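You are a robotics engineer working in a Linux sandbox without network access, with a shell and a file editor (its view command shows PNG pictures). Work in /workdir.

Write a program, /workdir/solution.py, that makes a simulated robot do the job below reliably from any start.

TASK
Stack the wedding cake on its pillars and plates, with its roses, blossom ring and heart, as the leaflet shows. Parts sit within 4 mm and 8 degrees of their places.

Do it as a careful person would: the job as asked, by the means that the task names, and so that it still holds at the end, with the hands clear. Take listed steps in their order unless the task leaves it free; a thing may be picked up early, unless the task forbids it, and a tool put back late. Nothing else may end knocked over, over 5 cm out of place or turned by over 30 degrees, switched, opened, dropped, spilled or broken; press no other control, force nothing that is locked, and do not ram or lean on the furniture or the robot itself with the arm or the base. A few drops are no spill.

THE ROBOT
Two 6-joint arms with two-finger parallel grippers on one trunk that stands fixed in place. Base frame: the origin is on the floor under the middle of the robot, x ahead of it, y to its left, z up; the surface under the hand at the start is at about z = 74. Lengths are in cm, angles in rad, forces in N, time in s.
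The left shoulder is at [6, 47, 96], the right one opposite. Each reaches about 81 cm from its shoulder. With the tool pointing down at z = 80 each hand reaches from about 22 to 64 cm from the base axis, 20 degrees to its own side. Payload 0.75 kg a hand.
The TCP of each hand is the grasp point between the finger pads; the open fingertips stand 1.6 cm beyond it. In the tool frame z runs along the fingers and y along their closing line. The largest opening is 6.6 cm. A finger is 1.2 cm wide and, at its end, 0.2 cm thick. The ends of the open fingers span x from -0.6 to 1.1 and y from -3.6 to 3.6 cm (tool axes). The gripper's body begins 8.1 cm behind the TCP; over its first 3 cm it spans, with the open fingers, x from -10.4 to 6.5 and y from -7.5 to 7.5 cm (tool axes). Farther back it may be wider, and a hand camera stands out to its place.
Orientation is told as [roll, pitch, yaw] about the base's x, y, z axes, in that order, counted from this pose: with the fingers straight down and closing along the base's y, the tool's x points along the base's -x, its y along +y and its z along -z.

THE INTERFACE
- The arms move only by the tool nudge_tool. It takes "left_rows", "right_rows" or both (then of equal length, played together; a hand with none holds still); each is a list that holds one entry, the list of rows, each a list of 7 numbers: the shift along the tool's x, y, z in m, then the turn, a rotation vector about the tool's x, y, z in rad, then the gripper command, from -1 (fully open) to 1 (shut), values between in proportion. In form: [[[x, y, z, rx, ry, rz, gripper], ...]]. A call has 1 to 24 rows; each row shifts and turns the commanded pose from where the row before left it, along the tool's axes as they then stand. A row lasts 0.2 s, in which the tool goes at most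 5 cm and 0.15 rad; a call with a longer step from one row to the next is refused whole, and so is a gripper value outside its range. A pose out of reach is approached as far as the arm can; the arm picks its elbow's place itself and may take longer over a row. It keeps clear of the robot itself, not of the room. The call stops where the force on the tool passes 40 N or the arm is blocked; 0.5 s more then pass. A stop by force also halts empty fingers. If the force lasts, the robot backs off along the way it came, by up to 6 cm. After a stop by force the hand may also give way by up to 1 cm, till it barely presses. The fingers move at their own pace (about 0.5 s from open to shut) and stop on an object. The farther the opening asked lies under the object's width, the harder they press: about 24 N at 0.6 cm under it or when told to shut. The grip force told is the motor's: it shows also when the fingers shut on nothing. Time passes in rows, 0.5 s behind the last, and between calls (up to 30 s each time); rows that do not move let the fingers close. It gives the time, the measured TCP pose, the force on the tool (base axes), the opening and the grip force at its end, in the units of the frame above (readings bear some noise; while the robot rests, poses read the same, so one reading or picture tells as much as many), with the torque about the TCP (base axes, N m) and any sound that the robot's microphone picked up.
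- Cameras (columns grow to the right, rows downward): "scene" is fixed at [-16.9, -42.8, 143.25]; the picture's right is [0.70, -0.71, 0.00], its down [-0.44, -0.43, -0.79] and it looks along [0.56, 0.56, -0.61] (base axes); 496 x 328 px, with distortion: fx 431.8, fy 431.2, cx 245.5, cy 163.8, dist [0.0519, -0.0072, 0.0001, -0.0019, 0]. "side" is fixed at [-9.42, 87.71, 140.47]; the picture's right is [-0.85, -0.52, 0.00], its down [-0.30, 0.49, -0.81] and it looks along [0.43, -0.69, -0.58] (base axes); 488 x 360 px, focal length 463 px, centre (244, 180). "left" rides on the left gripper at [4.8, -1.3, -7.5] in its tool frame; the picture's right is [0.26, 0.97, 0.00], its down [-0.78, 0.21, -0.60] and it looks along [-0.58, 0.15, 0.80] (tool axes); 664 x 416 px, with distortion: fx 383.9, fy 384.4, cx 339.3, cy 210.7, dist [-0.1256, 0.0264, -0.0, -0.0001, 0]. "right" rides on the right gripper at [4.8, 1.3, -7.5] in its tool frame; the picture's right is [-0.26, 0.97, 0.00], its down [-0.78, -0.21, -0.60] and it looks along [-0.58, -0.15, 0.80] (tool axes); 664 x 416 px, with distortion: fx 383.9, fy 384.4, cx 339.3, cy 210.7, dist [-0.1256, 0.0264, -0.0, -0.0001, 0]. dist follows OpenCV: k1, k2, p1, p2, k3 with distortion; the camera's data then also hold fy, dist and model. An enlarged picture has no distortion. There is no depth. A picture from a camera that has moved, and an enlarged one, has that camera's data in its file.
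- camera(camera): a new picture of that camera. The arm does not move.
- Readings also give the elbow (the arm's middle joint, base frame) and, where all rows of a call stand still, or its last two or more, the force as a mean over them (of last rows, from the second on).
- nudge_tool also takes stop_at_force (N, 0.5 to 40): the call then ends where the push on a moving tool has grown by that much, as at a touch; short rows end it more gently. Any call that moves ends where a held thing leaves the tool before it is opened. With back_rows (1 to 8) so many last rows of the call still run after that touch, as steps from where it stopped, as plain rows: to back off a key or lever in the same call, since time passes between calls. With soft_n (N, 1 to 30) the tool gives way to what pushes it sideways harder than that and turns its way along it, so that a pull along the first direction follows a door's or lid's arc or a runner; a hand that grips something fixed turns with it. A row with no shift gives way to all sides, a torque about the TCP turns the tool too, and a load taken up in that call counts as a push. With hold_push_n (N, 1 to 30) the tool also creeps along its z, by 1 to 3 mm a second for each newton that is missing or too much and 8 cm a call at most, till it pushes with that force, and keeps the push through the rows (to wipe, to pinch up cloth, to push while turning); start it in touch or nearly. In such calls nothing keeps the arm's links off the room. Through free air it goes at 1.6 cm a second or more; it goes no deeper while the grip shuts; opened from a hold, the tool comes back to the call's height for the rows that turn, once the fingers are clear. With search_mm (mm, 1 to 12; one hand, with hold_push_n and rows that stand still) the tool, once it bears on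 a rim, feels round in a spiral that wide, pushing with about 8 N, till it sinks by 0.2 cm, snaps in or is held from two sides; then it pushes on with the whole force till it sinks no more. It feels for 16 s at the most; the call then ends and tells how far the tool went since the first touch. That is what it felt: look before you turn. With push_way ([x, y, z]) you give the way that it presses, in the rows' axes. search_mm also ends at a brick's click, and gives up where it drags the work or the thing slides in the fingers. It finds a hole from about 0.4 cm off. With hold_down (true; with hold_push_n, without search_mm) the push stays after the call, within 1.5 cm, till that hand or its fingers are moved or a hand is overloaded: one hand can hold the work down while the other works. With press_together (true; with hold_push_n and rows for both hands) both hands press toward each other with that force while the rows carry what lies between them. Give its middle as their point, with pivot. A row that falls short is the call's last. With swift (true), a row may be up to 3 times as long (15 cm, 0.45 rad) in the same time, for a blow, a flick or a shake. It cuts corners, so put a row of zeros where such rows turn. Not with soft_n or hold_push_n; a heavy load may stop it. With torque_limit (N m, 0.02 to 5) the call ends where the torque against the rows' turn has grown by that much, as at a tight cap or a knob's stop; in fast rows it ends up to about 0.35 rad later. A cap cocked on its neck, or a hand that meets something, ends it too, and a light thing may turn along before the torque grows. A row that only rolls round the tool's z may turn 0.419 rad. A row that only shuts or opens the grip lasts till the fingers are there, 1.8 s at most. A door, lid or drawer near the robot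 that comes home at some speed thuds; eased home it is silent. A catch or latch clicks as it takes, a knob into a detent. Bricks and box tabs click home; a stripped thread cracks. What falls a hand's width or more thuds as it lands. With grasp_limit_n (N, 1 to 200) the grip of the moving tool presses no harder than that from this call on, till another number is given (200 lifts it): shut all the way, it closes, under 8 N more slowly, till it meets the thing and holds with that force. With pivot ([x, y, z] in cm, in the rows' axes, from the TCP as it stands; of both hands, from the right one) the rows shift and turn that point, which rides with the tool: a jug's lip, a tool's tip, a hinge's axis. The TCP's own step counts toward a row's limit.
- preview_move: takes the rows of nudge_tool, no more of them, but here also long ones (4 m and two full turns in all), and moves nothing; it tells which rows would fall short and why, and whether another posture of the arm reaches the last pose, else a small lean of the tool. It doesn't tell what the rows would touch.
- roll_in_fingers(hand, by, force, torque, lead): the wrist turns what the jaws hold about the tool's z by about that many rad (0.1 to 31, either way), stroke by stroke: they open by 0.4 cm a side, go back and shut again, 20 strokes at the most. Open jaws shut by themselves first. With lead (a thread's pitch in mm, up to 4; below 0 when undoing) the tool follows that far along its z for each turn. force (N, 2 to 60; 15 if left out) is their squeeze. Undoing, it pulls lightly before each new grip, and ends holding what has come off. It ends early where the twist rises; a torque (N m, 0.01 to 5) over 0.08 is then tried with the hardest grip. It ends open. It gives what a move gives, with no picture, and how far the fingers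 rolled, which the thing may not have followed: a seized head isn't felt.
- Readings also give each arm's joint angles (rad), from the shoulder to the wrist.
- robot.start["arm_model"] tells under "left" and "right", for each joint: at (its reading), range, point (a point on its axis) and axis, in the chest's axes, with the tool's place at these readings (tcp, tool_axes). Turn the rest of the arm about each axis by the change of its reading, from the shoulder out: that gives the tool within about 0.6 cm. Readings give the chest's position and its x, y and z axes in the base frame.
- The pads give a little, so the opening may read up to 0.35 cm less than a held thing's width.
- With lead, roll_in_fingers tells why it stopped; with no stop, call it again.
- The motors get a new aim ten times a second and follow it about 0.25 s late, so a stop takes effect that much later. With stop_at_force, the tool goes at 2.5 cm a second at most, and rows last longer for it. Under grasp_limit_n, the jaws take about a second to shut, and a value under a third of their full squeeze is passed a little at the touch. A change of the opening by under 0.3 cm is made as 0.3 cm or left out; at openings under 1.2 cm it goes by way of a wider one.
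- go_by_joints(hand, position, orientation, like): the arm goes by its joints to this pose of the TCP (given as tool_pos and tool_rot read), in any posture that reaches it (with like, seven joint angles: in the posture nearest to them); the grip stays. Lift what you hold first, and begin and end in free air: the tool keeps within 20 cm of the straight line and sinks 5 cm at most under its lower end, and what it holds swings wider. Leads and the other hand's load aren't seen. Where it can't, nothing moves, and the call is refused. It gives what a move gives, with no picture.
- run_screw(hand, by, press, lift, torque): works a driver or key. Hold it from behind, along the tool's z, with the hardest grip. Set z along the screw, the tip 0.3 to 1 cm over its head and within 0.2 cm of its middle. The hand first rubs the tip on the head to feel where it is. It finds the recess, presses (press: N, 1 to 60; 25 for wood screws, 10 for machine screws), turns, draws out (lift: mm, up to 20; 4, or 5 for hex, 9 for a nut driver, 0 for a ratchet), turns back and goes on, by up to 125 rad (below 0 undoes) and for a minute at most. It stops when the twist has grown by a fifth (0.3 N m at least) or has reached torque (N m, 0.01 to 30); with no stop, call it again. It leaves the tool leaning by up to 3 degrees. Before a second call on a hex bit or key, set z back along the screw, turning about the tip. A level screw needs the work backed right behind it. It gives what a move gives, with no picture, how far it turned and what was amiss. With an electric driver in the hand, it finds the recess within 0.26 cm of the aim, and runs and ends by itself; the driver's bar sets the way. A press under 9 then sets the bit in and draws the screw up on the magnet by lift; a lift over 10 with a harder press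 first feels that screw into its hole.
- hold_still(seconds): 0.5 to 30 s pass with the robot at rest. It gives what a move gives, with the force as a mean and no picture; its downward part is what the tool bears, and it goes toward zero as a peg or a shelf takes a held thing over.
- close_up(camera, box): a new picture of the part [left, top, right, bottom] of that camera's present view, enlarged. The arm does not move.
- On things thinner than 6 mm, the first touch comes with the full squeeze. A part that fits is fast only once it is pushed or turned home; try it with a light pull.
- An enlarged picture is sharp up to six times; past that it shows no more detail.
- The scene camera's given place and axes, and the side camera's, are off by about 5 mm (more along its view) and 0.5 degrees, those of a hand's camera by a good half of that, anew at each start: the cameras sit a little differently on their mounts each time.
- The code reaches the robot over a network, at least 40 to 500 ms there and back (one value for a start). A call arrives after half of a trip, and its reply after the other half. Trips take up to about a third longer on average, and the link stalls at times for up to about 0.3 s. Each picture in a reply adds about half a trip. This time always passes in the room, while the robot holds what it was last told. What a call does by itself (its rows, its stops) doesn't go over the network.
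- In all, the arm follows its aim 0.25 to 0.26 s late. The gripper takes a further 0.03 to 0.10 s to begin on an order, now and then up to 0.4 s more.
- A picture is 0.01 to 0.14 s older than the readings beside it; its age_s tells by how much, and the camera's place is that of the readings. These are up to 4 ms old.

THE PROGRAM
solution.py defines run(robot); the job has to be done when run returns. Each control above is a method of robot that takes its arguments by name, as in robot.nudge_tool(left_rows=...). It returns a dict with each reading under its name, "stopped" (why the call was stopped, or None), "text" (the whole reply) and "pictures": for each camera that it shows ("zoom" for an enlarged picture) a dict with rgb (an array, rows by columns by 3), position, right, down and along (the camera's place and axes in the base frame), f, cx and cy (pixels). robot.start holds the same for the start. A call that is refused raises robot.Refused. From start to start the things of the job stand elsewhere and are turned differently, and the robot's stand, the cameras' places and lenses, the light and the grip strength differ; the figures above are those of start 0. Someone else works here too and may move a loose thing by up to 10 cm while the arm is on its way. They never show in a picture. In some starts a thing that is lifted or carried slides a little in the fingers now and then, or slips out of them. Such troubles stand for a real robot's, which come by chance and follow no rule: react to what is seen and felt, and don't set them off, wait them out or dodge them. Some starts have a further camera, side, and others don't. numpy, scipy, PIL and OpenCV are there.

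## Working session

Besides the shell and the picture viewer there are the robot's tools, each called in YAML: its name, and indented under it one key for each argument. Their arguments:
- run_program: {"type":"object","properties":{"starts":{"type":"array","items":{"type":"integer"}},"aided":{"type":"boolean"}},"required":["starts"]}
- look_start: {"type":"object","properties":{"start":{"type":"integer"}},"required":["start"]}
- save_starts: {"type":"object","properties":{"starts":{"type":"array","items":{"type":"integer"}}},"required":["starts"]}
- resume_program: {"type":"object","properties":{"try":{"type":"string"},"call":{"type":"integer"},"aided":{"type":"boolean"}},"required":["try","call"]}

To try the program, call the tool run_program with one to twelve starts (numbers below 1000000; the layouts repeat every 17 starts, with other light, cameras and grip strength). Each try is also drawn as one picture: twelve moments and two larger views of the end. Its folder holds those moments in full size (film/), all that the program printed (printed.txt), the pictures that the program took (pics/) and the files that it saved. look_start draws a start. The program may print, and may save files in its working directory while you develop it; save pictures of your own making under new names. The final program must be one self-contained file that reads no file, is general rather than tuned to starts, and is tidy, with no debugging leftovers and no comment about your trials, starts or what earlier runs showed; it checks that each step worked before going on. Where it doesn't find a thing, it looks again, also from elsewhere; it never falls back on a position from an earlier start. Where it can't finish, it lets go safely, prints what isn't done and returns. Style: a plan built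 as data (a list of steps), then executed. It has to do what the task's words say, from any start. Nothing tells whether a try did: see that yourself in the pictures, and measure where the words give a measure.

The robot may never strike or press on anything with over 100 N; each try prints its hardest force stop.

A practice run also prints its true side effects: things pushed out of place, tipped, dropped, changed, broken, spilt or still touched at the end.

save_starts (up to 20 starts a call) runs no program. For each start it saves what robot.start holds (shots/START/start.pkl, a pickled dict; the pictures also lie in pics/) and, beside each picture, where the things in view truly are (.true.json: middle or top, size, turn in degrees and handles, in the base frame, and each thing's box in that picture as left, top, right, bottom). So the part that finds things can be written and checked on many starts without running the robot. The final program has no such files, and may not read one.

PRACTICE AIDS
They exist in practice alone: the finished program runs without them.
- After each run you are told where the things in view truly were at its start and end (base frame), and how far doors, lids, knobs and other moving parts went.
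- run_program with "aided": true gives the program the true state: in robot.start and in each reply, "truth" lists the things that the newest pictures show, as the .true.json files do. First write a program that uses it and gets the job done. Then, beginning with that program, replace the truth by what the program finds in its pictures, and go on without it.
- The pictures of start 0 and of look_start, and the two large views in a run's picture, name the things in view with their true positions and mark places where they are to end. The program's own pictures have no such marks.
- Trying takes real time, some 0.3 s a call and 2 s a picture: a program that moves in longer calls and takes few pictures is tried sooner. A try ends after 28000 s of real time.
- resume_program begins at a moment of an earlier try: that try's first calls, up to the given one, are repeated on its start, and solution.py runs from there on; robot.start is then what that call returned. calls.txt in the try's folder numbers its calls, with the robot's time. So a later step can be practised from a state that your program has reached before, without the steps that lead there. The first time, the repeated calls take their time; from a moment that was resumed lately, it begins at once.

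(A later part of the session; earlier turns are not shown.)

```bash
cd /workdir; cat src/e_room.py src/f_arm.py
```

```text
# ---------------------------------------------------------------- clearance, routes and viewpoints

def skin(solid, step):
    """Points all over a solid that is lofted between two four-cornered rings."""
    def shares(one, two):
        return np.linspace(0, 1, int(np.ceil(np.linalg.norm(two - one, axis=-1).max() / step)) + 1)

    low, high = solid.rings
    points = []
    for share in shares(low, high):
        a, b, c, d = low + share * (high - low)
        u, v = shares(a, b)[:, None, None], shares(a, d)[:, None]
        sheet = (1 - v) * (a + u * (b - a)) + v * (d + u * (c - d))
        points += [sheet.reshape(-1, 3)] if share in (0, 1) else [sheet[0], sheet[-1], sheet[1:-1, 0], sheet[1:-1, -1]]
    return np.vstack(points)


def gripper_skin():
    """Rows of: a point of the shut gripper, how it moves with the opening, and the room that it wants."""
    blade, knuckle, heel = SHAPES["finger+"].solids
    finger_points = np.vstack([skin(blade, 0.7), knuckle.rings[:, ::2].reshape(-1, 3), skin(heel, 1.7)])
    body = np.vstack([skin(solid, 2.3) for solid in SHAPES["hand"].solids])
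    points = np.vstack([finger_points, finger_points * [1, -1, 1], body])
    travel = np.r_[np.full(len(finger_points), 0.5), np.full(len(finger_points), -0.5), np.zeros(len(body))]
    return np.c_[points, travel, 0.5 * ramp(points[:, 2], 0, -9)]


GRIPPER_SKIN = gripper_skin()
FAR = 2.5
REST = np.array([-0.15, -0.2, 1.75, 0.0, 1.35, 0.0])
DETOURS = np.array([  # up, toward the shoulder, back along the fingers
    (3, 0, 0), (7, 0, 0), (6, 5, 0), (13, 0, 0), (12, 8, 0), (20, 4, 0), (20, 14, 0), (3, 12, 0), (28, 10, 0),
    (1, 0, 5), (4, 0, 10)])


def arm_points(hand, tools):
    """The elbow and the wrist for these tool poses."""
    q = np.nan_to_num(joints_for(hand, tools))
    elbow = SHOULDER[hand] + about(2, -SIDE[hand] * q[..., 0]) @ about(1, q[..., 1]) @ UPPER_ARM
    return elbow, tools[..., :3, 3] - WRIST_TO_TCP * tools[..., :3, 2]


def gripper_bodies(tool, opening):
    return [(SHAPES["hand"], tool), *((finger.shape, tool @ finger.pose) for finger in fingers_of(None, opening))]


def arm_bodies(hand, tool, opening):
    elbow, wrist = arm_points(hand, tool)
    return [*gripper_bodies(tool, opening), (SHAPES["link"], pointing(elbow, wrist - elbow)),
            (SHAPES["link"], pointing(SHOULDER[hand], elbow - SHOULDER[hand]))]


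class Room:
    """The table, the robot's stand and some bodies, each given as a shape and its pose."""

    def __init__(self, bodies):
        self.bodies = []
        for shape, pose in [(SHAPES["stand"], frame()), *bodies]:
            corners = carry(pose, shape.corners)
            self.bodies.append((shape, inverse(pose), corners.min(0), corners.max(0)))

    def gaps(self, points, far=FAR):
        x, y, z = columns = np.ascontiguousarray(points.reshape(-1, 3).T, np.float32)
        gaps = np.minimum(z - TABLE, far)
        least, most = columns.min(1) - far, columns.max(1) + far
        for shape, back, low, high in self.bodies:
            if (low < most).all() and (high > least).all():
                low, high = np.float32(low - far), np.float32(high + far)
                near = np.flatnonzero((z < high[2]) & (z > low[2]) & (x > low[0]) & (x < high[0])
                                      & (y > low[1]) & (y < high[1]))
                if len(near):
                    gaps[near] = np.minimum(gaps[near], shape.distance(carry(back, columns[:, near].T), far))
        return gaps.reshape(points.shape[:-1])

    def clearance(self, hand, tools, opening, load=None):
        """The room to spare around an arm, and what it holds, at each of these tool poses."""
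        points = GRIPPER_SKIN[:, :3] + np.outer(GRIPPER_SKIN[:, 3], [0, opening, 0])
        spare = (self.gaps(carry(tools, points), FAR + 0.5) - GRIPPER_SKIN[:, 4]).min(-1)
        elbow, wrist = arm_points(hand, tools)
        forearm = wrist[..., None, :] + np.linspace(0, 1, 7)[:, None] * (elbow - wrist)[..., None, :]
        spare = np.minimum(spare, self.gaps(forearm, FAR + 4).min(-1) - 4)
        if load is not None:
            spare = np.minimum(spare, self.gaps(carry(tools @ load.pose, load.shape.skin)).min(-1))
        return spare

    def in_sight(self, eyes, points):
        """Whether each point can be seen from each eye."""
        towards = eyes[:, None] - points
        reach = np.minimum(0.35 * np.arange(1, 17) ** 1.45, np.linalg.norm(towards, axis=-1, keepdims=True) - 3)
        return self.gaps(points[:, None] + unit(towards)[..., None, :] * reach[..., None], 0.1).min(-1) > 0


def awkwardness(q):
    """Zero for an easy posture, growing toward the joints' limits and the arm's singular postures."""
    spare = np.minimum(q - JOINT_LOW, JOINT_HIGH - q).min(-1)
    spare = np.minimum.reduce([spare - 0.08, q[..., 2] - 0.5, q[..., 4] - 0.22])
    return np.where(spare > 0, ramp(spare, 0.35, 0) ** 2, np.inf)


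def first_fit(costs, test, batch=24, most=720):
    """The index with the least cost after adding test(indices), which is slow and never below zero."""
    order = np.argsort(costs)[:min(most, np.isfinite(costs).sum())]
    best, least = None, np.inf
    for start in range(0, len(order), batch):
        some = order[start:start + batch]
        if costs[some[0]] >= least:
            break
        total = costs[some] + test(some)
        if total.min() < least:
            best, least = some[total.argmin()], total.min()
    return best


def gazes(arm, target, distances, elevations, rolls=(0.0, 0.7, -0.7, np.pi), aims=(0.3, 0.6), headings=24):
    """Tool poses from which the hand's camera looks at the target."""
    heading, distance, elevation, roll, aim = (grid.ravel() for grid in np.meshgrid(
        np.arange(headings) * 2 * np.pi / headings, distances, np.radians(elevations), rolls, aims))
    sight = tool_turn(heading, np.pi / 2 - elevation, roll)
    turn = sight @ about(1, aim)
    tools = frame(target - sight[:, :, 2] * distance[:, None] - turn @ arm.calibration.mount()[:3, 3], turn)
    return tools[np.isfinite(awkwardness(arm.calibration.joints(tools)))]


def sight_lines(arm, tools, points):
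    """For each tool pose and point, the direction toward it over the distance; zero where the camera misses it."""
    cameras = tools @ arm.calibration.mount()
    local = carry(inverse(cameras), points)
    u, v = (local[..., k] / local[..., 2].clip(1e-3) for k in (0, 1))
    column, row = (np.round((flat + 1) * 20).astype(int).clip(0, 40) for flat in (u, v))
    towards = points - cameras[:, None, :3, 3]
    return towards / (towards ** 2).sum(-1, keepdims=True) * arm.field_of_view()[row, column][..., None]


def insight(lines):
    """What sight lines tell about where their points are, as information matrices."""
    return (lines ** 2).sum(-1)[..., None, None] * np.eye(3) - lines[..., :, None] * lines[..., None, :]


def best_gaze(arm, room, screens, tools, points, known):
    """The tool pose with a clear way in the room that, past the screens, tells most about the points; and that."""
    def gain(lines):
        squares = (np.swapaxes(lines, 0, 1) @ axes) ** 2
        grown = sizes[:, None] + squares.sum(-1, keepdims=True)
        return np.log((grown / sizes[:, None]).prod(-1) * (1 - (squares / grown).sum(-1))).mean(0)

    def test(some):
        open_lines = lines[some] * screens.in_sight(carry(tools[some], eye[None])[:, 0], points)[..., None]
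        spare = room.clearance(arm.hand, tools[some], arm.opening)
        return np.where(spare > 1.8, gains[some] - gain(open_lines), np.inf)

    eye, q = arm.calibration.mount()[:3, 3], arm.calibration.joints(tools)
    (sizes, axes), lines = np.linalg.eigh(known), sight_lines(arm, tools, points)
    gains = gain(lines)
    costs = 0.01 * (abs(q - arm.q) * [3, 3, 2, 1, 1, 1]).max(1) + 0.1 * awkwardness(q) - gains
    for _ in range(8):
        best = first_fit(costs, test)
        if best is None:
            break
        if find_route(arm, room, REST, q[best]) is not None:
            shown = screens.in_sight(carry(tools[best], eye)[None], points)[0]
            return tools[best], insight(lines[best] * shown[:, None])
        costs[np.linalg.norm(tools - tools[best], axis=(1, 2)) < 6] = np.inf
    return None, 0.0


def leg(arm, start, end, straight):
    """Closely spaced joint readings from one posture to another, by the joints or along a line."""
    one, two = arm.calibration.tool(start), arm.calibration.tool(end)
    twist = twist_between(one, two)
    count = int(max(np.linalg.norm(twist[:3]) / 1.5, abs(end - start).max() / 0.06)) + 1
    shares = np.arange(1, count + 1)[:, None] / count
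    if not straight:
        return start + shares * (end - start)
    path = np.array([arm.calibration.joints(twisted(one, share * twist)) for share in shares[:-1]] + [end])
    smooth = abs(np.diff(np.vstack([start, path]), axis=0)).max() < 0.25
    return path if smooth and np.isfinite(awkwardness(path[:-1])).all() else None


def paced(path, speed):
    """Every so many readings of a path, starting and ending gently."""
    count = int(np.ceil(len(path) / speed)) + 2
    steps = np.minimum(np.arange(1, count + 1), np.arange(count, 0, -1)).clip(None, 2.5)
    marks = np.cumsum(steps) / steps.sum() * len(path) - 1
    return np.array([np.interp(marks, np.arange(len(path)), angles) for angles in path.T]).T


def find_route(arm, room, start, goal):
    """A clear way between two postures, as a list of joint readings, or None. What is held stays level if it can."""
    def raised(tool):
        ways = np.array([UP, unit((SHOULDER[arm.hand] - tool[:3, 3]) * [1, 1, 0]), -tool[:3, 2]])
        vias = [arm.calibration.joints(shifted(tool, shift)) for shift in DETOURS @ ways]
        return [via for via in vias if np.isfinite(awkwardness(via))]

    def passable(one, two, straight):
        key = (one.tobytes(), two.tobytes(), straight)
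        if key not in tried:
            path = tried[key] = leg(arm, one, two, straight)
            if path is not None:
                tools = np.array([arm.calibration.tool(q) for q in path])
                away = np.linalg.norm(tools[:, None, :3, 3] - ends[:, :3, 3], axis=-1)
                wanted = (at_ends - 0.15 + 0.25 * (away - 1).clip(0)).min(1).clip(None, 1.7)
                if (room.clearance(arm.hand, tools, arm.opening, arm.held) < wanted).any():
                    tried[key] = None
        return tried[key]

    ends = np.array([arm.calibration.tool(start), arm.calibration.tool(goal)])
    at_ends, tried = room.clearance(arm.hand, ends, arm.opening, arm.held), {}
    ways = [[start, *first, *between, *last, goal] for first in [[]] + [[via] for via in raised(ends[0])]
            for last in [[]] + [[via] for via in raised(ends[1])] for between in ([], [REST])]
    ways.sort(key=lambda way: (abs(np.diff(way, axis=0)) * [3, 3, 2, 1, 1, 1]).max(1).sum() + 0.05 * len(way))
    for straight in (True, False) if arm.held else (False,):
        for way in ways:
            if all(passable(one, two, straight) is not None for one, two in zip(way, way[1:])):
                return np.vstack([passable(one, two, straight) for one, two in zip(way, way[1:])])
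    return None


# ---------------------------------------------------------------- an arm

class Trouble(Exception):
    """A step did not go as planned."""


class Lost(Trouble):
    """A part is not where it was believed to be; it was last known at this place."""

    def __init__(self, part, place):
        super().__init__(f"a part ({part.kind}) is not where it should be")
        self.part, self.place = part, place


def white_balance(rgb):
    colours = cv2.blur(rgb, (5, 5)).reshape(-1, 3).astype(float)
    colours = colours[colours.max(1) < 245]
    white = colours[colours.min(1) >= np.percentile(colours.min(1), 92)].mean(0)
    return white.mean() / white


class Arm:
    """Moves an arm by its joint readings, making up for the play that friction leaves in the joints."""

    def __init__(self, robot, hand):
        self.robot, self.hand = robot, hand
        self.lens = robot.start["pictures"][hand]
        self.calibration = Calibration(hand, inverse(read_pose(robot.start, hand)) @ camera_pose(self.lens))
        self.other = self.balance = None
        self.grip, self.held = -1.0, None
        self.read(robot.start)
        self.command, self.bias, self.slack = self.q, np.zeros(6), Slack()

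    def read(self, reply):
        self.q = joints_for(self.hand, read_pose(reply, self.hand))
        self.opening = reply[self.hand + "_gripper_width"]

    def tool(self):
        return self.posture().tool()

    def joints(self, tool):
        """The joint readings for a tool pose near the present one."""
        return self.calibration.joints(twisted(tool, -self.slack.twist))

    def posture(self):
        return Posture(self.calibration, self.q, self.opening, self.slack)

    def field_of_view(self):
        """Which directions the camera sees past the fingers, on a grid of slopes from -1 to 1."""
        u, v = np.meshgrid(*[np.linspace(-1, 1, 41)] * 2)
        mount = self.calibration.mount()
        points = carry(mount, 20 * np.c_[u.ravel(), v.ravel(), np.ones(u.size)])
        free = (abs(u) < 0.88) & (abs(v) < 0.55)
        for finger in fingers_of(self.hand, self.opening):
            back = inverse(finger.pose)
            free &= ~finger.shape.hides(carry(back, mount[:3, 3]), carry(back, points), 0.3).reshape(u.shape)
        return free

    def play(self, q):
        """How far each joint's command leads it while it turns backward, and while it turns forward."""
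        load = abs(self.calibration.loads(q).sum(1))
        return np.radians([[-0.1, -0.15 - 0.16 * load[1], -0.25, 0, -0.15, 0], [0.1, 0.55, 0.3, 0, 0.1, 0]])

    def rows_between(self, one, two):
        move = inverse(one) @ two
        turn = Rotation.from_matrix(move[:3, :3]).as_rotvec()
        count = int(max(np.linalg.norm(move[:3, 3]) / 4.8, np.linalg.norm(turn) / 0.145)) + 1
        return [[*(Rotation.from_rotvec(-turn * k / count).apply(move[:3, 3]) / count / 100), *(turn / count), self.grip]
                for k in range(count)]

    def send(self, rows, **options):
        rows = np.array(rows, float).tolist()
        for start in range(0, len(rows), 24):
            reply = self.robot.nudge_tool(**{self.hand + "_rows": [rows[start:start + 24]]}, **options)
            self.read(reply)
            self.other.read(reply)
            if reply["stopped"]:
                self.command = self.q
                self.read(self.robot.hold_still(seconds=1.0))
            if self.held and self.opening < 0.25:
                self.command = self.q if start + 24 < len(rows) else self.command
                part, self.held = self.held, None
                raise Lost(part, carry(self.tool(), PAD))
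            if reply["stopped"]:
                raise Trouble(f"the {self.hand} arm was stopped: {reply['stopped']}")

    def follow(self, path, learn=0.0):
        """Passes through these joint readings, a row each, and learns this share of what it misses at the end."""
        if not np.isfinite(path).all():
            raise Trouble(f"the {self.hand} arm does not reach")
        rows, previous, pose = [], self.q, chain(self.hand, self.command)[0]
        lag = self.command - self.bias - self.q
        for q in path:
            lag = lag + 0.85 * (abs(q - previous) > 0.0006) * (np.where(q < previous, *self.play(q)) - lag)
            previous, before, pose = q, pose, chain(self.hand, q + lag + self.bias)[0]
            rows += self.rows_between(before, pose)
        self.command = previous + lag + self.bias
        self.send(rows + [[0] * 6 + [self.grip]] * 2)
        self.bias = self.bias + learn * (previous - self.q)

    def loosen(self, distance):
        """Allows for the calibration's error changing over a short move."""
        self.slack = Slack(0.05 + 0.02 * distance, 0.002 + 0.0005 * distance, self.slack.twist)

    def glide(self, tool, step=0.7, learn=0.0):
        """Goes a short way along a line."""
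        start, twist = self.tool(), twist_between(self.tool(), tool)
        distance = np.linalg.norm(twist[:3]) + 5 * np.linalg.norm(twist[3:])
        self.loosen(distance)
        shares = np.linspace(0, 1, int(distance / step) + 2)[1:]
        self.follow([self.joints(twisted(start, share * twist)) for share in shares], learn)

    def settle(self, tool, point, way, tolerance=0.06):
        """Comes to a pose along the way, and again till friction leaves this point of the tool near enough."""
        if apart(self.tool(), tool) > 1.3:
            self.glide(shifted(tool, -0.8 * way), step=0.5)
        self.loosen(0.5)
        for attempt in range(6):
            path = [self.joints(shifted(tool, -back * way)) for back in (0.6, 0.85, 0.6, 0.35, 0.15, 0)]
            self.follow(path, learn=1.5 / (2 + attempt))
            miss = carry(self.tool(), point) - carry(tool, point)
            if np.linalg.norm(miss - 0.7 * (miss @ way) * way) < tolerance + 0.015 * attempt:
                break

    def set_opening(self, opening, force=200):
        self.grip = float(np.clip(1 - 2 * opening / WIDE_OPEN, -1, 1))
        self.send([[0] * 6 + [self.grip]] * 2, grasp_limit_n=force)

    def frame_around(self, centre, radius):
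        """The box of the camera's picture that holds this ball."""
        height, width = self.lens["rgb"].shape[:2]
        local = carry(inverse(self.tool() @ self.calibration.mount()), centre)
        flat = local[:2] / max(local[2], 1.0)
        bend = 1 + self.lens["dist"][0] * (flat @ flat) + self.lens["dist"][1] * (flat @ flat) ** 2
        share = np.clip(2 * radius * self.lens["f"] / max(local[2], 1.0) / height, 0.2, 1)
        half = share * np.array([width, height]) / 2
        middle = np.clip(flat * bend * self.lens["f"] + [self.lens["cx"], self.lens["cy"]], half, [width, height] - half)
        return np.round(np.r_[middle - half, middle + half]).astype(int).tolist()
```

```bash
cd /workdir; cat src/h_bench.py; cat dev_job.py; cat mk.sh
```

```text
# ---------------------------------------------------------------- the robot and what it knows

LOW_THINGS = blocks((18, 90, -70, 90, TABLE, TABLE + 9.5))


def thinned(items, count):
    """At most so many of the items, picked evenly but in no regular pattern."""
    return items[np.argsort(np.arange(len(items)) * 0.618034 % 1)[:count]]


class Bench:
    """Both arms, the things that have been found, and the ways to look at them."""

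    def __init__(self, robot):
        self.robot = robot
        self.arms = {hand: Arm(robot, hand) for hand in HANDS}
        for hand, arm in self.arms.items():
            arm.other = self.arms[OTHER[hand]]
        self.searched = []
        self.forget_all()

    def forget_all(self):
        for hand, arm in self.arms.items():
            arm.calibration = Calibration(hand, arm.calibration.given_mount)
        self.things, self.cake, self.doubt = [], None, (0.12, 0.003)
        self.unknown = [(LOW_THINGS, frame())]

    def stacked(self):
        return [self.cake] + [thing for thing in self.things if thing.seat]

    def room(self, arm, without=(), alone=False, seen=False):
        """What this arm has to keep clear of; alone leaves out the other arm, seen what has not been looked at."""
        other = arm.other
        bodies = [(thing.shape, thing.pose) for thing in self.things if not thing.holder and thing not in without]
        if not alone:
            bodies += arm_bodies(other.hand, other.tool(), other.opening)
            bodies += [(other.held.shape, other.tool() @ other.held.pose)] if other.held else []
        return Room(bodies if seen else bodies + self.unknown)

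    def travel(self, arm, goal):
        """Goes to these joint readings; the other arm makes way if it has to and is free."""
        other, room = arm.other, self.room(arm)
        gaps = [space.clearance(arm.hand, arm.calibration.tool(goal)[None], arm.opening, arm.held)[0]
                for space in (room, self.room(arm, alone=True))]
        path = find_route(arm, room, arm.q, goal) if gaps[0] > min(gaps[1] - 0.01, 1.5) else None
        if path is None and not other.held and abs(other.q - REST).max() > 0.1:
            self.travel(other, REST)
            path = find_route(arm, self.room(arm), arm.q, goal)
        if path is None:
            raise Trouble(f"the {arm.hand} arm has no clear way")
        arm.slack = Slack(*self.doubt)
        arm.follow(paced(path, 1.3 if arm.held else 2.2), learn=0.4)

    def open_to(self, arm, opening):
        """Sets an empty hand's opening, where there is room for that."""
        if abs(arm.opening - opening) > 0.3:
            if opening > arm.opening and self.room(arm).clearance(arm.hand, arm.tool()[None], opening)[0] < 0.8:
                self.travel(arm, REST)
            arm.set_opening(opening)

    def rest(self):
        """Takes both arms out of the way, the one that is nearer its own side first."""
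        for arm in sorted(self.arms.values(), key=lambda arm: abs(arm.tool()[1, 3] - SHOULDER[arm.hand][1])):
            self.travel(arm, REST)
            if not arm.held:
                self.open_to(arm, WIDE_OPEN)

    def look(self, arm, centre=None, radius=None):
        """A picture from this hand, enlarged around the centre if one is given."""
        whole = [0, 0, *arm.lens["rgb"].shape[1::-1]]
        reply = self.robot.close_up(camera=arm.hand, box=whole if centre is None else arm.frame_around(centre, radius))
        picture = reply["pictures"]["zoom"]
        balance = white_balance(picture["rgb"]) if arm.balance is None else arm.balance
        return View(arm.hand, picture, {hand: each.posture() for hand, each in self.arms.items()}, balance)

    def look_from(self, arm, tool):
        self.travel(arm, arm.calibration.joints(tool))
        return self.look(arm)

    def find_cake(self):
        """Finds roughly where the bottom tier is, and returns the view that shows it."""
        for hand, x, y in (("left", 27, 12), ("right", 27, -2), ("left", 23, 26), ("left", 34, 8), ("right", 25, -20)):
            view = self.look_from(self.arms[hand], frame([x, y, 105], tool_turn(0, 0.05)))
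            found = spot_cake(view)
            if found:
                self.cake = Thing("bottom", found[0]).expect(spread([3, 3, 0.01], [0.001, 0.001, 0.1]))
                self.things.append(self.cake)
                behind = shifted(standing(self.cake.place), [11, 0, 0])
                self.unknown += [(SHAPES["leaflet"], shifted(behind, [0, y, 0])) for y in (-18, 10)]
                return view
        raise Trouble("the bottom tier was not found")

    def confirm_cake(self, view):
        """Takes an earlier picture of the bottom tier again, to see that it still stands there."""
        arm = self.arms[view.hand]
        self.travel(arm, view.postures[view.hand].q)
        view.refresh()
        then, now = spot_cake(view), spot_cake(self.look(arm))
        if not (then and now) or np.linalg.norm((then[0] - now[0])[:3, 3]) > 0.6:
            raise Trouble("the bottom tier has been moved")

    def calibrate(self, arm, count=5):
        """Looks at the bottom tier from the postures that tell most about this arm's errors."""
        room, top = self.room(arm, alone=True), self.cake.place + 6.5 * UP
        tools = thinned(gazes(arm, top, (22, 27, 32), (42, 58, 75), aims=(0.35, 0.5)), 400)
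        marks = sight_lines(arm, tools, carry(self.cake.pose, CAKE_MARKS)).any(-1).sum(1)
        usable = (marks > 6) & (room.clearance(arm.hand, tools, arm.opening) > 2.2)
        tools, marks = tools[usable], marks[usable]
        postures = arm.calibration.joints(tools)
        slopes = np.array([np.c_[sum(arm.calibration.sensitivity(q)), np.eye(6)[:, [0, 1, 5]]] for q in postures])
        infos = np.swapaxes(slopes, 1, 2) @ Slack().info @ slopes
        known, sightings = np.diag(np.r_[Calibration.SPREAD, 3, 3, 0.1] ** -2.0), []
        merits = 0.3 * marks - awkwardness(postures)
        for _ in range(min(2 * count, len(tools))):
            best = (merits + np.linalg.slogdet(known + infos)[1] - 0.25 * abs(postures - arm.q).max(1)).argmax()
            merits[best] = -np.inf
            view = self.look_from(arm, tools[best])
            found = spot_cake(view)
            if found and np.linalg.norm(found[0][:3, 3] - self.cake.place) < 9:
                arm.balance = view.balance if arm.balance is None else arm.balance
                known, sightings = known + infos[best], sightings + [(view, *found[1:])]
            if len(sightings) == count:
                break
        if len(sightings) < 3:
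            raise Trouble(f"the {arm.hand} hand's camera does not find the bottom tier")
        views = [view for view, *_ in sightings]
        calibrate_on_marks(sightings, self.cake)
        fit(views, [self.cake], loose=[] if self.cake.seen else [self.cake], calibrate=True, slide=0.9,
            reach=(0.4, 0.3, 0.2))
        return views

    def scan(self, arm, points, count, earlier=(), distances=(24, 30)):
        """Pictures that, with the earlier ones, show these points from several sides."""
        aims = points[np.linspace(0, len(points) - 1, min(len(points), 9)).astype(int)]
        tools = np.vstack([gazes(arm, aim, distances, (55, 75), headings=10, aims=(0.3, 0.5)) for aim in aims])
        tools = thinned(tools, 900)
        room, screens = self.room(arm, alone=True), self.room(arm, alone=True, seen=True)
        known, views = np.tile(np.eye(3) / 60 ** 2, (len(points), 1, 1)), []
        for view in earlier:
            shown = view.inside(*view.project(points)) & ~view.hidden(points, self.things)
            known += insight(unit(points - view.eye) / 30 * shown[:, None])
        for _ in range(count if len(tools) else 0):
            tool, learnt = best_gaze(arm, room, screens, tools, points, known)
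            if tool is not None:
                views.append(self.look_from(arm, tool))
                known, tools = known + learnt, tools[np.linalg.norm(tools - tool, axis=(1, 2)) > 3]
        return views

    def ground(self, hand):
        """Points over the part of the table where this arm's parts may be."""
        x, y = (grid.ravel() for grid in np.meshgrid(np.arange(-17, 21, 3.3), np.arange(0, 50, 3.3)))
        points = self.cake.place + np.c_[x, SIDE[hand] * y, np.full(len(x), 2.0)]
        return points[(np.hypot(x, y) > 12) & (points[:, 0] > 19.5) & ((x < 14) | (y > 16))]

    def table_box(self, height):
        x, y, _ = self.cake.place
        return [18.5, y - 56, TABLE + 0.2], [x + 24, y + 58, TABLE + height]

    def find_furniture(self, views, kinds):
        """Finds the trays or the leaflet, each on its side of the cake."""
        volume = Volume(views, *self.table_box(1.2), 0.4, [self.cake])
        for kind in kinds:
            side = SIDE.get(kind.split()[0], 0)
            found = proposals(volume, kind, floor_under([]), 2 if side else 1)
            found = [pose for _, pose in found if side * (pose[1, 3] - self.cake.place[1]) >= 0]
            if not found:
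                raise Trouble(f"the {kind} was not found")
            thing = Thing(kind, found[0]).expect(spread([1, 1, 0.01], [0.001, 0.001, 0.06]))
            self.things.append(thing)
            fit(views, [thing], self.things, [thing], reach=(0.8, 0.5, 0.3), steady=True)

    def missing(self):
        kinds = list(PARTS)
        for thing in self.things:
            if thing.kind in kinds:
                kinds.remove(thing.kind)
        return kinds

    def nearest_arm(self, place):
        return min(self.arms.values(), key=lambda arm: np.linalg.norm(place - SHOULDER[arm.hand]))

    def gather(self, views, box, grounds):
        """Finds the missing parts in the views, and adds closer views and ones from elsewhere as long as it has to."""
        for least in (0.78, 0.7, 0.55):
            found, doubtful = find_parts(views, self.things, self.missing(), box, least)
            self.things += found
            if not self.missing() or least < 0.6:
                return
            for thing in doubtful:
                points = thing.middle + ring_at(circle(1.2, 4), 1.2)
                views += self.scan(self.nearest_arm(thing.place), points, 3, distances=(17, 21))
            for hand, points in grounds.items() if len(doubtful) < len(self.missing()) or least < 0.75 else ():
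                views += self.scan(self.arms[hand], points, 3, views, distances=(20, 26))

    def landmarks(self):
        """The things with edges that are plain enough to set the views right by."""
        return [thing for thing in self.things if thing.kind not in ("leaflet", "pink", "red", "heart") and not thing.holder]

    def map_table(self):
        """Calibrates the arms and finds everything on the table."""
        first, views = self.find_cake(), []
        for hand, arm in self.arms.items():
            views += self.calibrate(arm)
            views += self.scan(arm, self.ground(hand), 8)
        self.confirm_cake(first)
        self.find_furniture(views, (*TRAYS, "leaflet"))
        fit(views, self.landmarks(), self.things, self.landmarks(), reach=(0.8, 0.5, 0.3, 0.2, 0.12), calibrate=True)
        self.unknown = self.unknown[:1]
        self.gather(views, self.table_box(7.2), {hand: self.ground(hand) for hand in HANDS})
        for thing in self.landmarks():
            if thing.kind in PARTS:
                resting(thing, floor_under(self.things))
        fit(views, self.landmarks(), self.things, self.landmarks(), reach=(0.25, 0.15, 0.1), calibrate=True)
        self.unknown, self.doubt = [], (0.25, 0.007)

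    def survey(self):
        """Maps the table, from the beginning again if that goes wrong."""
        for _ in range(2):
            try:
                return self.map_table()
            except Trouble:
                self.rest()
                self.forget_all()
        self.map_table()

    def stack_shows(self):
        """Whether the last fit found the stack where it is believed to be."""
        scores, seen = np.array([(thing.score, thing.seen) for thing in self.stacked() if thing.kind in PLAIN_EDGES]).T
        return scores @ seen > 0.42 * seen.sum()

    def find_stack(self, arm):
        """Finds the bottom tier where it has been moved to, with what is stacked on it."""
        x, y, _ = self.cake.place
        top = max(thing.place[2] + HEIGHT[thing.kind] for thing in self.stacked())
        self.unknown = [(LOW_THINGS, frame()), (Shape([lathe([(19, TABLE), (19, top)], "dark", (x, y), step=100)]), frame())]
        self.rest()
        views = self.scan(arm, self.cake.place + ring_at(circle(13, 8), 2.0), 6, distances=(30, 38, 46))
        volume = Volume(views, [x - 24, y - 24, TABLE + 0.2], [x + 24, y + 24, TABLE + 7], 0.4, [])
        found = max(candidates(volume, views, [], "bottom", 2), key=lambda thing: thing.score, default=None)
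        if found is None:
            raise Trouble("the bottom tier was not found")
        fit(views, [found], loose=[found.expect(spread([1, 1, 0.01], [0.001, 0.001, 0.1]), standing(
            [*found.place[:2], TABLE], yaw_of(found.pose)))], reach=(0.5, 0.3, 0.2, 0.12))
        turn = wrapped(yaw_of(found.pose) - yaw_of(self.cake.pose), np.pi / 2)
        move = standing([*found.place[:2], TABLE], yaw_of(self.cake.pose) + turn) @ inverse(self.cake.pose)
        for thing in self.stacked():
            thing.pose = move @ thing.pose
        self.unknown = []

    def recheck(self, views):
        """Sets the views right by the things that they show, and forgets the loose parts that are not there."""
        fit(views, self.landmarks(), self.things, reach=(0.6, 0.35, 0.2, 0.12))
        for part in [thing for thing in self.things if thing.kind in PARTS and not thing.seat]:
            some = views_of(part, views, self.things, 6)
            if sum(view.inside(*view.project(part.middle), 40) for view in some) > 2:
                fit(some, [part], self.things, [resting(part, floor_under(self.things))], steady=True)
                if not shows(some, part, self.things):
                    self.things.remove(part)

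    def look_around(self, place):
        """Looks for the missing parts near this place."""
        self.unknown, arm = [(LOW_THINGS, frame())], self.nearest_arm(place)
        spots = place[:2] + np.vstack([circle(radius, count) for radius, count in ((3, 5), (7, 10), (11, 14))])
        points = np.c_[spots, floor_under(self.things)(spots) + 1.5][spots[:, 0] > 19.5]
        low, high = self.table_box(7.2)
        views = self.scan(arm, points, 7)
        self.recheck(views)
        self.gather(views, (np.maximum(low, place - [14, 14, 99]), np.minimum(high, place + [14, 14, 99])), {arm.hand: points})
        self.unknown = []

    def look_everywhere(self):
        """Finds the trays and all the loose parts anew, and the cake if it has been moved."""
        self.unknown, grounds = [(LOW_THINGS, frame())], {hand: self.ground(hand) for hand in HANDS}
        views = [view for hand, arm in self.arms.items() for view in self.scan(arm, grounds[hand], 9)]
        self.things = self.stacked() + [thing for thing in self.things if thing.kind == "leaflet"]
        fit(views, self.landmarks(), self.things, reach=(0.5, 0.3, 0.2, 0.12))
        if not self.stack_shows():
            self.find_stack(self.nearest_arm(self.cake.place))
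            self.unknown = [(LOW_THINGS, frame())]
        self.find_furniture(views, TRAYS)
        fit(views, self.landmarks(), self.things, self.things[-2:], reach=(0.5, 0.3, 0.2, 0.12))
        self.gather(views, self.table_box(7.2), grounds)
        self.unknown = []


# ---- dev
import pickle,time,resource,traceback,copy,gzip
LOG=[];FITS=[];np.set_printoptions(precision=2,suppress=True,linewidth=200);NOTE=open('notes.txt','w')
def note(*a): print(len(LOG),*a,file=NOTE,flush=True)
def slim(r):
    r={a:b for a,b in r.items() if a!='text'}
    if r.get('pictures'): r['pictures']={c:{a:(b if a!='rgb' else b.shape) for a,b in p.items()} for c,p in r['pictures'].items()}
    return r
class Rec:
    def __init__(s,robot): s._r=robot;s.start=robot.start;s.Refused=robot.Refused;LOG.append(('start',{},slim(robot.start)))
    def __getattr__(s,n):
        def f(**k):
            r=getattr(s._r,n)(**k);LOG.append((n,k,slim(r)))
            if r.get('stopped') or r.get('sound'): note('STOP',r.get('stopped'),r.get('sound'),r['text'][:200])
            return r
        return f
import sys,types
_m=sys.modules['core']=types.ModuleType('core')
for _c in(Thing,View,Slack,Posture,Calibration): _c.__module__='core';setattr(_m,_c.__name__,_c)
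Thing.__getstate__=lambda s:{k:(v if k!='seat' or v is None else (v[0].name,v[1])) for k,v in s.__dict__.items() if k!='shape'}
View.__getstate__=lambda s:{k:v for k,v in s.__dict__.items() if k!='image'}
_vi=View.__init__
def vi(s,*a): _vi(s,*a);s.call=len(LOG)-1
View.__init__=vi
_fit=fit;WORK=[0]
def fit(views,things,scene=(),loose=(),**k):
    if WORK[0] and not k.get('steady'): FITS.append((len(LOG),pickle.dumps((views,things,scene,loose,k))))
    _fit(views,things,scene,loose,**k)
    if WORK[0] and not k.get('steady'): note('   fit#%d'%(len(FITS)-1),len(views),' '.join('%s %.2f/%d'%(t.kind[:3],t.score,t.seen) for t in things if t.seen>3 and(t is things[-1] or t.kind not in('long','short'))),'moved',things[-1].error()*[10,10,10,57,57,57],'slack',views[-1].postures[views[-1].hand].slack.twist*[10,10,10,57,57,57])
def wrap(cls,name,before=None,after=None):
    g=getattr(cls,name)
    def f(s,*a,**k):
        if before: before(s,*a,**k)
        n=len(LOG);r=g(s,*a,**k)
        if after: after(s,r,len(LOG)-n,*a,**k)
        return r
    setattr(cls,name,f)
MM=[10,10,10,57,57,57]
wrap(Arm,'glide',after=lambda s,r,n,tool,**k:note('     glide',twist_between(s.tool(),tool)*MM))
wrap(Arm,'settle',after=lambda s,r,n,tool,p,*a,**k:note('     settle',n,(carry(s.tool(),p)-carry(tool,p))*10))
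wrap(Arm,'set_opening',after=lambda s,r,n,o,*a:o==0 and note('  shut',round(s.opening,2)))
wrap(Job,'pick',before=lambda s,h:note('PICK',h.part.kind,h.arm.hand,h.part.place,'lean %.0f'%np.degrees(lean_of(h.part.pose)),'tilt %.0f'%np.degrees(np.arccos(min(1,-h.grasp[2,2]))),'up'*bool(h.grasp[2,0]>0.01),'spot',h.spot,'gap',h.gap))
wrap(Job,'observe',after=lambda s,r,n,h,st,*a:note('   observe %.2f'%h.part.score,twist_between(r[1],h.arm.tool()@h.part.pose)*MM))
def _rg(s,v,p): s._p=p.pose
wrap(Job,'regain',before=_rg,after=lambda s,r,n,v,p:note('  regain %.2f'%p.score,'slid',(carry(p.pose@inverse(s._p),PAD)-PAD)*10,twist_between(s._p,p.pose)[3:]*57))
wrap(Job,'line_up',after=lambda s,r,n,*a:r or note('  NOT LINED UP'))
wrap(Job,'lower',after=lambda s,r,n,*a:r or note('  JAM'))
def _rc(s,l):
    note('TROUBLE',l,*((l.place,'held' if l.part.holder else '') if isinstance(l,Lost) else ()),[f.name for f in traceback.extract_tb(l.__traceback__) if f.name!='f']);print('TROUBLE',len(LOG),str(l)[:60]);dump(s);isinstance(l,Trouble) or note(''.join(traceback.format_exception(l)))
wrap(Job,'recover',before=_rc,after=lambda s,r,n,l:note('FOUND',[(t.kind,t.place,round(lean_of(t.pose)*57)) for t in s.things[-2:]],'missing',s.missing()))
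wrap(Job,'forget_all',before=lambda s:len(LOG)>1 and (note('RESURVEY',sys.exc_info()[1]),print('RESURVEY',sys.exc_info()[1])))
wrap(Job,'find_stack',before=lambda s,a:note('STACK MOVED?',s.cake.place),after=lambda s,r,n,a:note('STACK AT',s.cake.place,yaw_of(s.cake.pose)*57))
wrap(Job,'look_everywhere',before=lambda s:note('EVERYWHERE'))
wrap(Job,'set_down',before=lambda s,a:note('SET DOWN'))
def _sv(J,r,n):
    WORK[0]=1;note('SURVEY missing',J.missing(),J.cake.place,yaw_of(J.cake.pose)*57);pickle.dump((J.things,{h:(a.calibration,a.balance) for h,a in J.arms.items()}),open('survey.pkl','wb'))
wrap(Job,'survey',after=_sv)
JOB=[];wrap(Job,'__init__',after=lambda s,*a:JOB.append(s))
wrap(Job,'check',after=lambda s,r,n,st,sp,p,v:note('  CHECK',bool(p.seat),'%.2f'%p.score,twist_between(s.seat(st,sp,p.pose),p.pose)*MM))
def dump(J):
    pickle.dump((LOG,FITS),gzip.open('log.pkl.gz','wb',1))
_run=run
def run(robot):
    t=time.time()
    try: _run(Rec(robot))
    except Exception as e: print(traceback.format_exc()[-500:]);note('EXC',traceback.format_exc())
    finally:
        J=JOB[-1];dump(J);print('stacked',len(J.stacked())-1,round(time.time()-t),'s cpu',round(time.process_time()),'MB',resource.getrusage(0).ru_maxrss//1000,'pics',[n for n,_,_ in LOG].count('close_up'))
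cat src/*.py > core.py
cat core.py "$@" > solution.py
```

```bash
cd /workdir; cat src/c_shapes.py; cat dl.py; cat t16.py; ls runs | tail -12
```

```text
# ---------------------------------------------------------------- the parts, the room and the grippers

STEM = 1.14
PLATE_FEET, PLATE_FACE = 0.77, 1.06
HEIGHT = {"long": 6.2, "short": 4.6, "large": 3.4, "small": 3.4, "pink": 3.1, "red": 3.6, "ring": 1.3, "heart": 5.05,
          "bottom": 8.3, "middle": 6.4, "top": 5.8}
ICING = {"bottom": 6.51, "middle": 4.58, "top": 3.9}
CUPS, CUP_RIM = circle(7.23, 4), 7.7
PEGS = {"bottom": circle(5.25, 4, np.pi / 4), "middle": circle(3.85, 4, np.pi / 4)}
TRAY_HALF, TRAY_CUP_RIM = np.array([12.5, 13.0]), 0.8 + 1.2
TRAY_CUPS = {"left": np.array([[-8.3, -10.1], [-2.7, -10.1], [-2.7, -4.9]]),
             "right": np.array([[-8.3, 10.1], [-2.7, 10.1], [-2.7, 4.9], [-8.3, 4.9]])}
TRAY_PEGS = {hand: np.array([[x, -SIDE[hand] * y] for x in (2.5, 7.5) for y in (4.9, 10.1)]) for hand in HANDS}
LEAFLET_HALF = 22.2


def square(half):
    return oblong(-half, half, -half, half)


def peg(at, z, paint):
    return lathe([(0.42, z), (0.42, z + 0.65), (0.31, z + 0.94)], paint, at, 16, creases=[0])


def tier(kind, radius, base, ribbon, extras=(), marks=()):
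    top, count = ICING[kind], int(24 + 2 * radius)
    icing = [(radius, ribbon), (radius, top - 0.5), (radius - 0.04, top - 0.3), (radius - 0.15, top - 0.15),
             (radius - 0.3, top - 0.04), (radius - 0.5, top)]
    return Shape([lathe([(0.79, top), (0.79, HEIGHT[kind])], "green"),
                  lathe(icing, "white", count=count, weight=0.15, creases=[], step=0.6),
                  lathe([(radius + 0.25, base), (radius + 0.25, ribbon)], "pink", count=count, weight=0.3, step=0.6),
                  *(peg(at, top, "gold") for at in PEGS.get(kind, ())), *extras],
                 [mark(circle(0.38, 16), HEIGHT[kind], 1, "green"), *marks])


def pillar(length):
    return Shape([lathe([(0.99, 0), (0.99, 0.27)], "white", creases=[0]),
                  lathe([(0.99, length - 0.27), (0.99, length)], "white", creases=[1]),
                  lathe([(0.87, 0.27), (0.87, length - 0.27)], "white", creases=[], weight=0.5)],
                 [mark(circle(0.58, 16), 0, -1, "white"), mark(circle(0.58, 16), length, 1, "white")])


def plate(radius, feet):
    post = [ring_at(square(half), z) for half, z in ((0.71, PLATE_FACE), (0.71, 2.97), (0.51, 3.4))]
    return Shape([lathe([(radius, PLATE_FEET), (radius, PLATE_FACE)], "white", count=48, weight=0.3, step=0.5),
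                  Solid(post, "white"),
                  *(lathe([(0.19, 0), (0.42, 0.29), (0.42, PLATE_FEET)], "white", at, 16, creases=[]) for at in feet)])


def stem(paint):
    return lathe([(0.1, 0), (0.2, 0.32), (0.2, STEM)], paint, count=12, creases=[], weight=2, step=0.1)


def rose(paint, bloom):
    return Shape([stem("green"), lathe([(0.66, STEM), (0.66, STEM + 0.3)], "green", creases=[0]),
                  lathe(bloom, paint, creases=[], weight=0.2)])


def heart():
    angles = np.linspace(-0.75, 2.6, 12)
    x, z = np.vstack([[0, 1.5], np.c_[0.95 + 1.15 * np.cos(angles), 3.9 + 1.15 * np.sin(angles)]]).T
    lobes = []
    for side in (1, -1):
        lobe = Solid([np.c_[side * x, np.full(len(x), side * y), z] for y in (0.29, -0.29)], "gold", weight=0.6)
        lobe.edges = lobe.edges[side * lobe.edges[:, 0] > 0.1]
        lobes.append(lobe)
    return Shape([stem("gold"), lathe([(0.67, STEM), (0.67, STEM + 0.23)], "gold", creases=[]), *lobes])


def tray(hand):
    x, y = TRAY_HALF
    return Shape([block(-x, x, -y, y, 0, 0.8, "purple", step=0.7, creases=[1], weight=0.5),
                  *(lathe([(0.67, 0.8), (0.67, TRAY_CUP_RIM)], "purple", at, 12, weight=0) for at in TRAY_CUPS[hand]),
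                  *(lathe([(0.42, 0.8), (0.42, 1.74)], "purple", at, 8, weight=0) for at in TRAY_PEGS[hand])])


def finger(side):
    """One finger in the tool frame, with the jaws shut."""
    def mirrored(*rings):
        return (np.array(rings) * [1, side, 1])[:, ::side]

    root = ring_at(np.array([[-2.18, 0.55], [1.53, 0.55], [1.89, 2.6], [-2.28, 2.6]]), -3.9)
    blade = Solid(mirrored(root, ring_at(oblong(-0.19, 0.81, 0.01, 0.14), 1.6)), "dark", step=0.15)
    blade.edges[:, 12] = 0
    blade.edges = blade.edges[blade.edges[:, 2] > -2.2]
    x, z = (circle(1.2, 12) + [1.45, -5.15]).T
    knuckle = mirrored(*(np.c_[x, np.full(12, y), z] for y in (2.65, 0.74)))
    heel = mirrored(ring_at(oblong(-3.0, 1.6, 0.8, 2.8), -8.1), ring_at(oblong(-2.3, 1.6, 0.55, 2.7), -3.9))
    return Shape([blade, Solid(knuckle, "dark", weight=0), Solid(heel, "dark", weight=0)])


def blocks(*sizes):
    """A shape that only takes up room and hides things."""
    return Shape([block(*size, "dark", weight=0, step=100) for size in sizes])


TIER_HOLE = mark(square(0.74), 0, -1, "white", 3)
SHAPES = {
    "bottom": tier("bottom", 8.8, 1.0, 2.02,
                   [lathe([(11.2, 0), (11.2, 1.0)], "gold", count=48, weight=0.3, step=0.8),
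                    *(lathe([(0.67, ICING["bottom"]), (0.67, CUP_RIM)], "green", at) for at in CUPS)],
                   [mark(circle(0.39, 16) + at, CUP_RIM, 1, "green") for at in CUPS]),
    "middle": tier("middle", 5.97, 0, 1.09, marks=[TIER_HOLE]),
    "top": tier("top", 3.9, 0, 1.0, marks=[TIER_HOLE]),
    "long": pillar(HEIGHT["long"]),
    "short": pillar(HEIGHT["short"]),
    "large": plate(7.18, PEGS["bottom"]),
    "small": plate(5.15, PEGS["middle"]),
    "pink": rose("pink", [(0.68, 1.34), (1.09, 1.9), (1.33, 2.69), (0.7, 3.0)]),
    "red": rose("red", [(0.79, 1.34), (1.35, 2.07), (1.58, 2.98), (0.85, 3.5)]),
    "ring": Shape([lathe([(1.88, 0), (1.88, 0.85)], "green", count=24, creases=[0], weight=0.5),
                   lathe([(1.95, 0.85), (1.95, 1.1), (1.1, HEIGHT["ring"] - 0.01)], "pink", weight=0)],
                  [mark(circle(1.05, 20), 0, -1, "dark"), mark(circle(0.86, 20), HEIGHT["ring"], 1, "dark", 2)]),
    "heart": heart(),
    "left tray": tray("left"),
    "right tray": tray("right"),
    "leaflet": Shape([Solid([ring_at(oblong(x, x + 0.3, -LEAFLET_HALF, LEAFLET_HALF), z)
                             for x, z in ((0, 0.1), (15.25, 26.5))], "white", step=1.0),
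                      Solid([ring_at(oblong(x, 15.4, -LEAFLET_HALF - 1.5, LEAFLET_HALF + 1.5), z)
                             for x, z in ((0.4, 0.2), (15.3, 26))], "white", weight=0, step=100)]),
    "finger+": finger(1),
    "finger-": finger(-1),
    "hand": blocks((-2.2, 2.2, -7.5, 7.5, -10.5, -7.5), (-3.4, 3.4, -3, 3, -22, -8.5),
                   (-10.4, -3.4, -2.3, 2.3, -13, -9.3), (2.2, 6.5, -2.3, 2.3, -9.5, -7.3)),
    "link": blocks((-3.2, 3.2, -3.2, 3.2, -3, 33)),
    "stand": blocks((-25, 17.8, -58, 58, 70, 83), (-1, 13, 40, 54, 83, 99), (-1, 13, -54, -40, 83, 99)),
}
import pickle,time,sys,os
from PIL import Image
import core
from core import *
np.set_printoptions(precision=2,suppress=True,linewidth=200)
class Replay:
        s.L=pickle.load(open(path+'/log.pkl','rb'));s.start=s.L[0][2];s.k=0
    def __getattr__(s,n):
        def f(**k):
            s.k+=1
            if s.k>=len(s.L): raise EOFError
            assert s.L[s.k][0]==n,(s.k,n,s.L[s.k][0]);return s.L[s.k][2]
        return f
def rawviews(path):
    R=Replay(path);B=Bench(R);V=[]
    for n,k,r in R.L[1:]:
        if n=='close_up':
            a=B.arms[k['camera']];p=r['pictures']['zoom'];a.q=joints_for(a.hand,camera_pose(p)@inverse(a.calibration.given_mount))
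            if a.balance is None: a.balance=white_balance(p['rgb'])
            V.append(View(a.hand,p,{h:e.posture() for h,e in B.arms.items()},a.balance))
        else:
            for a in B.arms.values():
                a.read(r)
                if a.hand+'_rows' in k: a.slack=Slack()
    return B,V,R.start.get('truth')
def draw(view,things,scene=(),z=1,box=None,fingers=False,gamma=1):
    im=(255*(view.image/255)**gamma).astype(np.uint8);x0=y0=0
    if box is not None: x0,y0,x1,y1=[int(b) for b in box];x0=max(x0,0);y0=max(y0,0);im=im[y0:y1,x0:x1]
    im=cv2.resize(im,None,fx=z,fy=z,interpolation=cv2.INTER_CUBIC if z>=1 else cv2.INTER_AREA)
    sc=list(dict.fromkeys([*scene,*things]))
    for t in list(things)+(view.grippers if fingers else []):
        ln=view.outline(t,sc)
        for p in ln.pixels:
            cv2.circle(im,tuple(np.round(((p-[x0,y0]+0.5)*z-0.5)*16).astype(int).tolist()),10,(255,0,0) if t.holder is None else (0,255,255),-1,cv2.LINE_AA,4)
    return im
def grid(ims,out='view/a.png',cols=3):
    H=max(i.shape[0] for i in ims);W=max(i.shape[1] for i in ims);M=np.zeros((H*((len(ims)+cols-1)//cols),W*cols,3),np.uint8)
    for k,i in enumerate(ims): M[k//cols*H:k//cols*H+i.shape[0],k%cols*W:k%cols*W+i.shape[1]]=i
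    Image.fromarray(M).save(out)
def truthpose(t):
    kind={'bot':'bottom','pin':'pink','red':'red','lon':'long','lar':'large','mid':'middle','sho':'short'}[t['name'][:3]]
    return kind,np.array(t['centre']),t
def calib(path):
    B,V,T=rawviews(path);F=[spot_cake(v) for v in V[:-16]];k=[i for i,f in enumerate(F) if f][0]
    B.cake=cake=Thing('bottom',F[k][0]).expect(spread([3,3,0.01],[0.001,0.001,0.1]));B.things=[cake];U={h:[] for h in HANDS}
    for h in HANDS:
        X=[]
        for v in [v for v in V[k+1:] if v.hand==h][:-8]:
            v.refresh();f=spot_cake(v)
            if f: X.append((v,*f[1:]));U[h].append(v)
        calibrate_on_marks(X,cake);fit(U[h],[cake],loose=[cake] if h=='left' else [],calibrate=True,slide=0.9,reach=(0.4,0.3,0.2))
    C=U['left']+U['right'];fit(C,[cake],loose=[cake],calibrate=True)
    S=[v for h in HANDS for v in [v for v in V if v.hand==h][-8:]]
    for v in V: v.refresh()
    return B,C,S,T,k
import gzip,json
def _ts(s,d): s.__dict__.update(d);s.shape=SHAPES[s.kind]
Thing.__setstate__=_ts
def load(path): return pickle.load(gzip.open(path+'/log.pkl.gz'))
def picfile(path,LOG,call):
    F=sorted((f for f in os.listdir(path+'/pics') if f.endswith('_zoom.png')),key=lambda f:int(f.split('_')[0]))
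    return f'{path}/pics/'+F[sum(n=='close_up' for n,_,_ in LOG[:call])]
def getfit(path,k,L=None):
    LOG,FITS=L or load(path);views,things,scene,loose,kw=pickle.loads(FITS[k][1])
    for v in views:
        rgb=np.array(Image.open(picfile(path,LOG,v.call)).convert('RGB'))
        v.image=cv2.convertScaleAbs(cv2.GaussianBlur(rgb.astype(np.float32),(0,0),0.8)*np.float32(v.balance/np.min(v.balance)))
    return views,things,scene,loose,kw
def showfit(path,ks,z=0.6,cols=4,pre=False,last=None,gamma=0.75):
    L=load(path);ims=[]
    for k in ks:
        views,things,scene,loose,kw=getfit(path,k,L)
        if not pre: fit(views,things,scene,loose,**kw)
        ims+=[draw(v,things,scene,z=z,gamma=gamma) for v in (views[-last:] if last else views)]
    grid(ims,cols=cols)
class Replay2:
        s.path=path;s.L=load(path)[0];s.k=0;s.start=s.L[0][2]
        for c,p in s.start['pictures'].items(): p['rgb']=np.zeros(p['rgb'],np.uint8)
    def __getattr__(s,n):
        def f(**k):
            s.k+=1
            if s.k>=len(s.L): raise EOFError
            assert s.L[s.k][0]==n,(s.k,n,s.L[s.k][0]);r=s.L[s.k][2]
            if n=='close_up': r={'pictures':{'zoom':dict(r['pictures']['zoom'],rgb=np.array(Image.open(picfile(s.path,s.L,s.k)).convert('RGB')))}}
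            return r
        return f
def state(path,k=-1,upto=None):
    """Job as it was at fit k, with the arms as read at call upto"""
    R=Replay2(path);L=load(path);J=Job(R);_,cal=pickle.load(open(path+'/survey.pkl','rb'))
    views,things,scene,loose,kw=getfit(path,k,L);fit(views,things,scene,loose,**kw)
    J.things=scene;J.cake=scene[0];J.unknown=[];J.doubt=(0.25,0.007)
    for t in scene:
        if t.seat: t.seat=([s for s in PLAN if s.name==t.seat[0]][0],t.seat[1])
    for h,a in J.arms.items():
        a.calibration,a.balance=cal[h];a.held=next((t for t in scene if t.holder==h),None)
        for n,_,r in L[0][:upto]:
            if h+'_tool_pos' in r: a.read(r)
    return J
from dl import *
for s in map(int,sys.argv[1:]):
    things,V,T=pickle.load(open(f'/tmp/p{s}.pkl','rb'));B=Bench(Replay(f'runs/013_start{s}'));B.things=things;B.cake=things[0];B.unknown=[];o=[];t0=time.time()
    for h in HANDS: B.arms[h].calibration=V[0].postures[h].calibration
    sup={'bottom':B.cake}
    for st in PLAN:
        seats={k:sup[st.support].pose@frame([*p,st.height]) for k,p in enumerate(st.spots)}
        if st.kind=='heart': seats[0]=seats[0]@standing((0,0,0),np.pi/2)
        while seats:
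            parts=[t for t in things if t.kind==st.kind and t.seat is None];H=choose_handling(B,st,parts,seats) or choose_handling(B,st,parts,{})
            if H is None: o.append(f'!!{st.kind}NONE{parts[0].place.round().tolist()}');p=parts[0];k=list(seats)[0]
            else:
                p,k=H.part,H.spot or 0;o+=['RELAY w%.1f'%H.width]*(H.spot is None);g=H.grasp;o.append('%s%s%d%s%s'%(st.kind[:3],H.arm.hand[0].upper(),round(np.degrees(np.arccos(min(1,-g[2,2])))),'^' if g[2,0]>0.01 else '','n' if H.gap<1 else ''))
            if H and os.environ.get('PARK'):
                a=H.arm;old=p.pose;p.pose=inverse(H.grasp);p.holder=a.hand;a.held=p;a.opening=H.width;t1=time.time();T=parking(B,a)
                o.append('[%s %.1fs]'%(None if T is None else ((T@p.pose)[:3,3].round().astype(int).tolist(),round(lean_of(T@p.pose)*57)),time.time()-t1));p.holder=a.held=None;a.opening=6.6
            p.pose=seats.pop(k);p.seat=1;sup[st.kind]=p
    print(s,B.cake.place[:2].round(),'%.0fs'%(time.time()-t0),' '.join(o))
018_start4
018_start5
018_start7
018_start9
019_start1
019_start10
019_start2
019_start3
019_start4
019_start5
019_start7
019_start9
```

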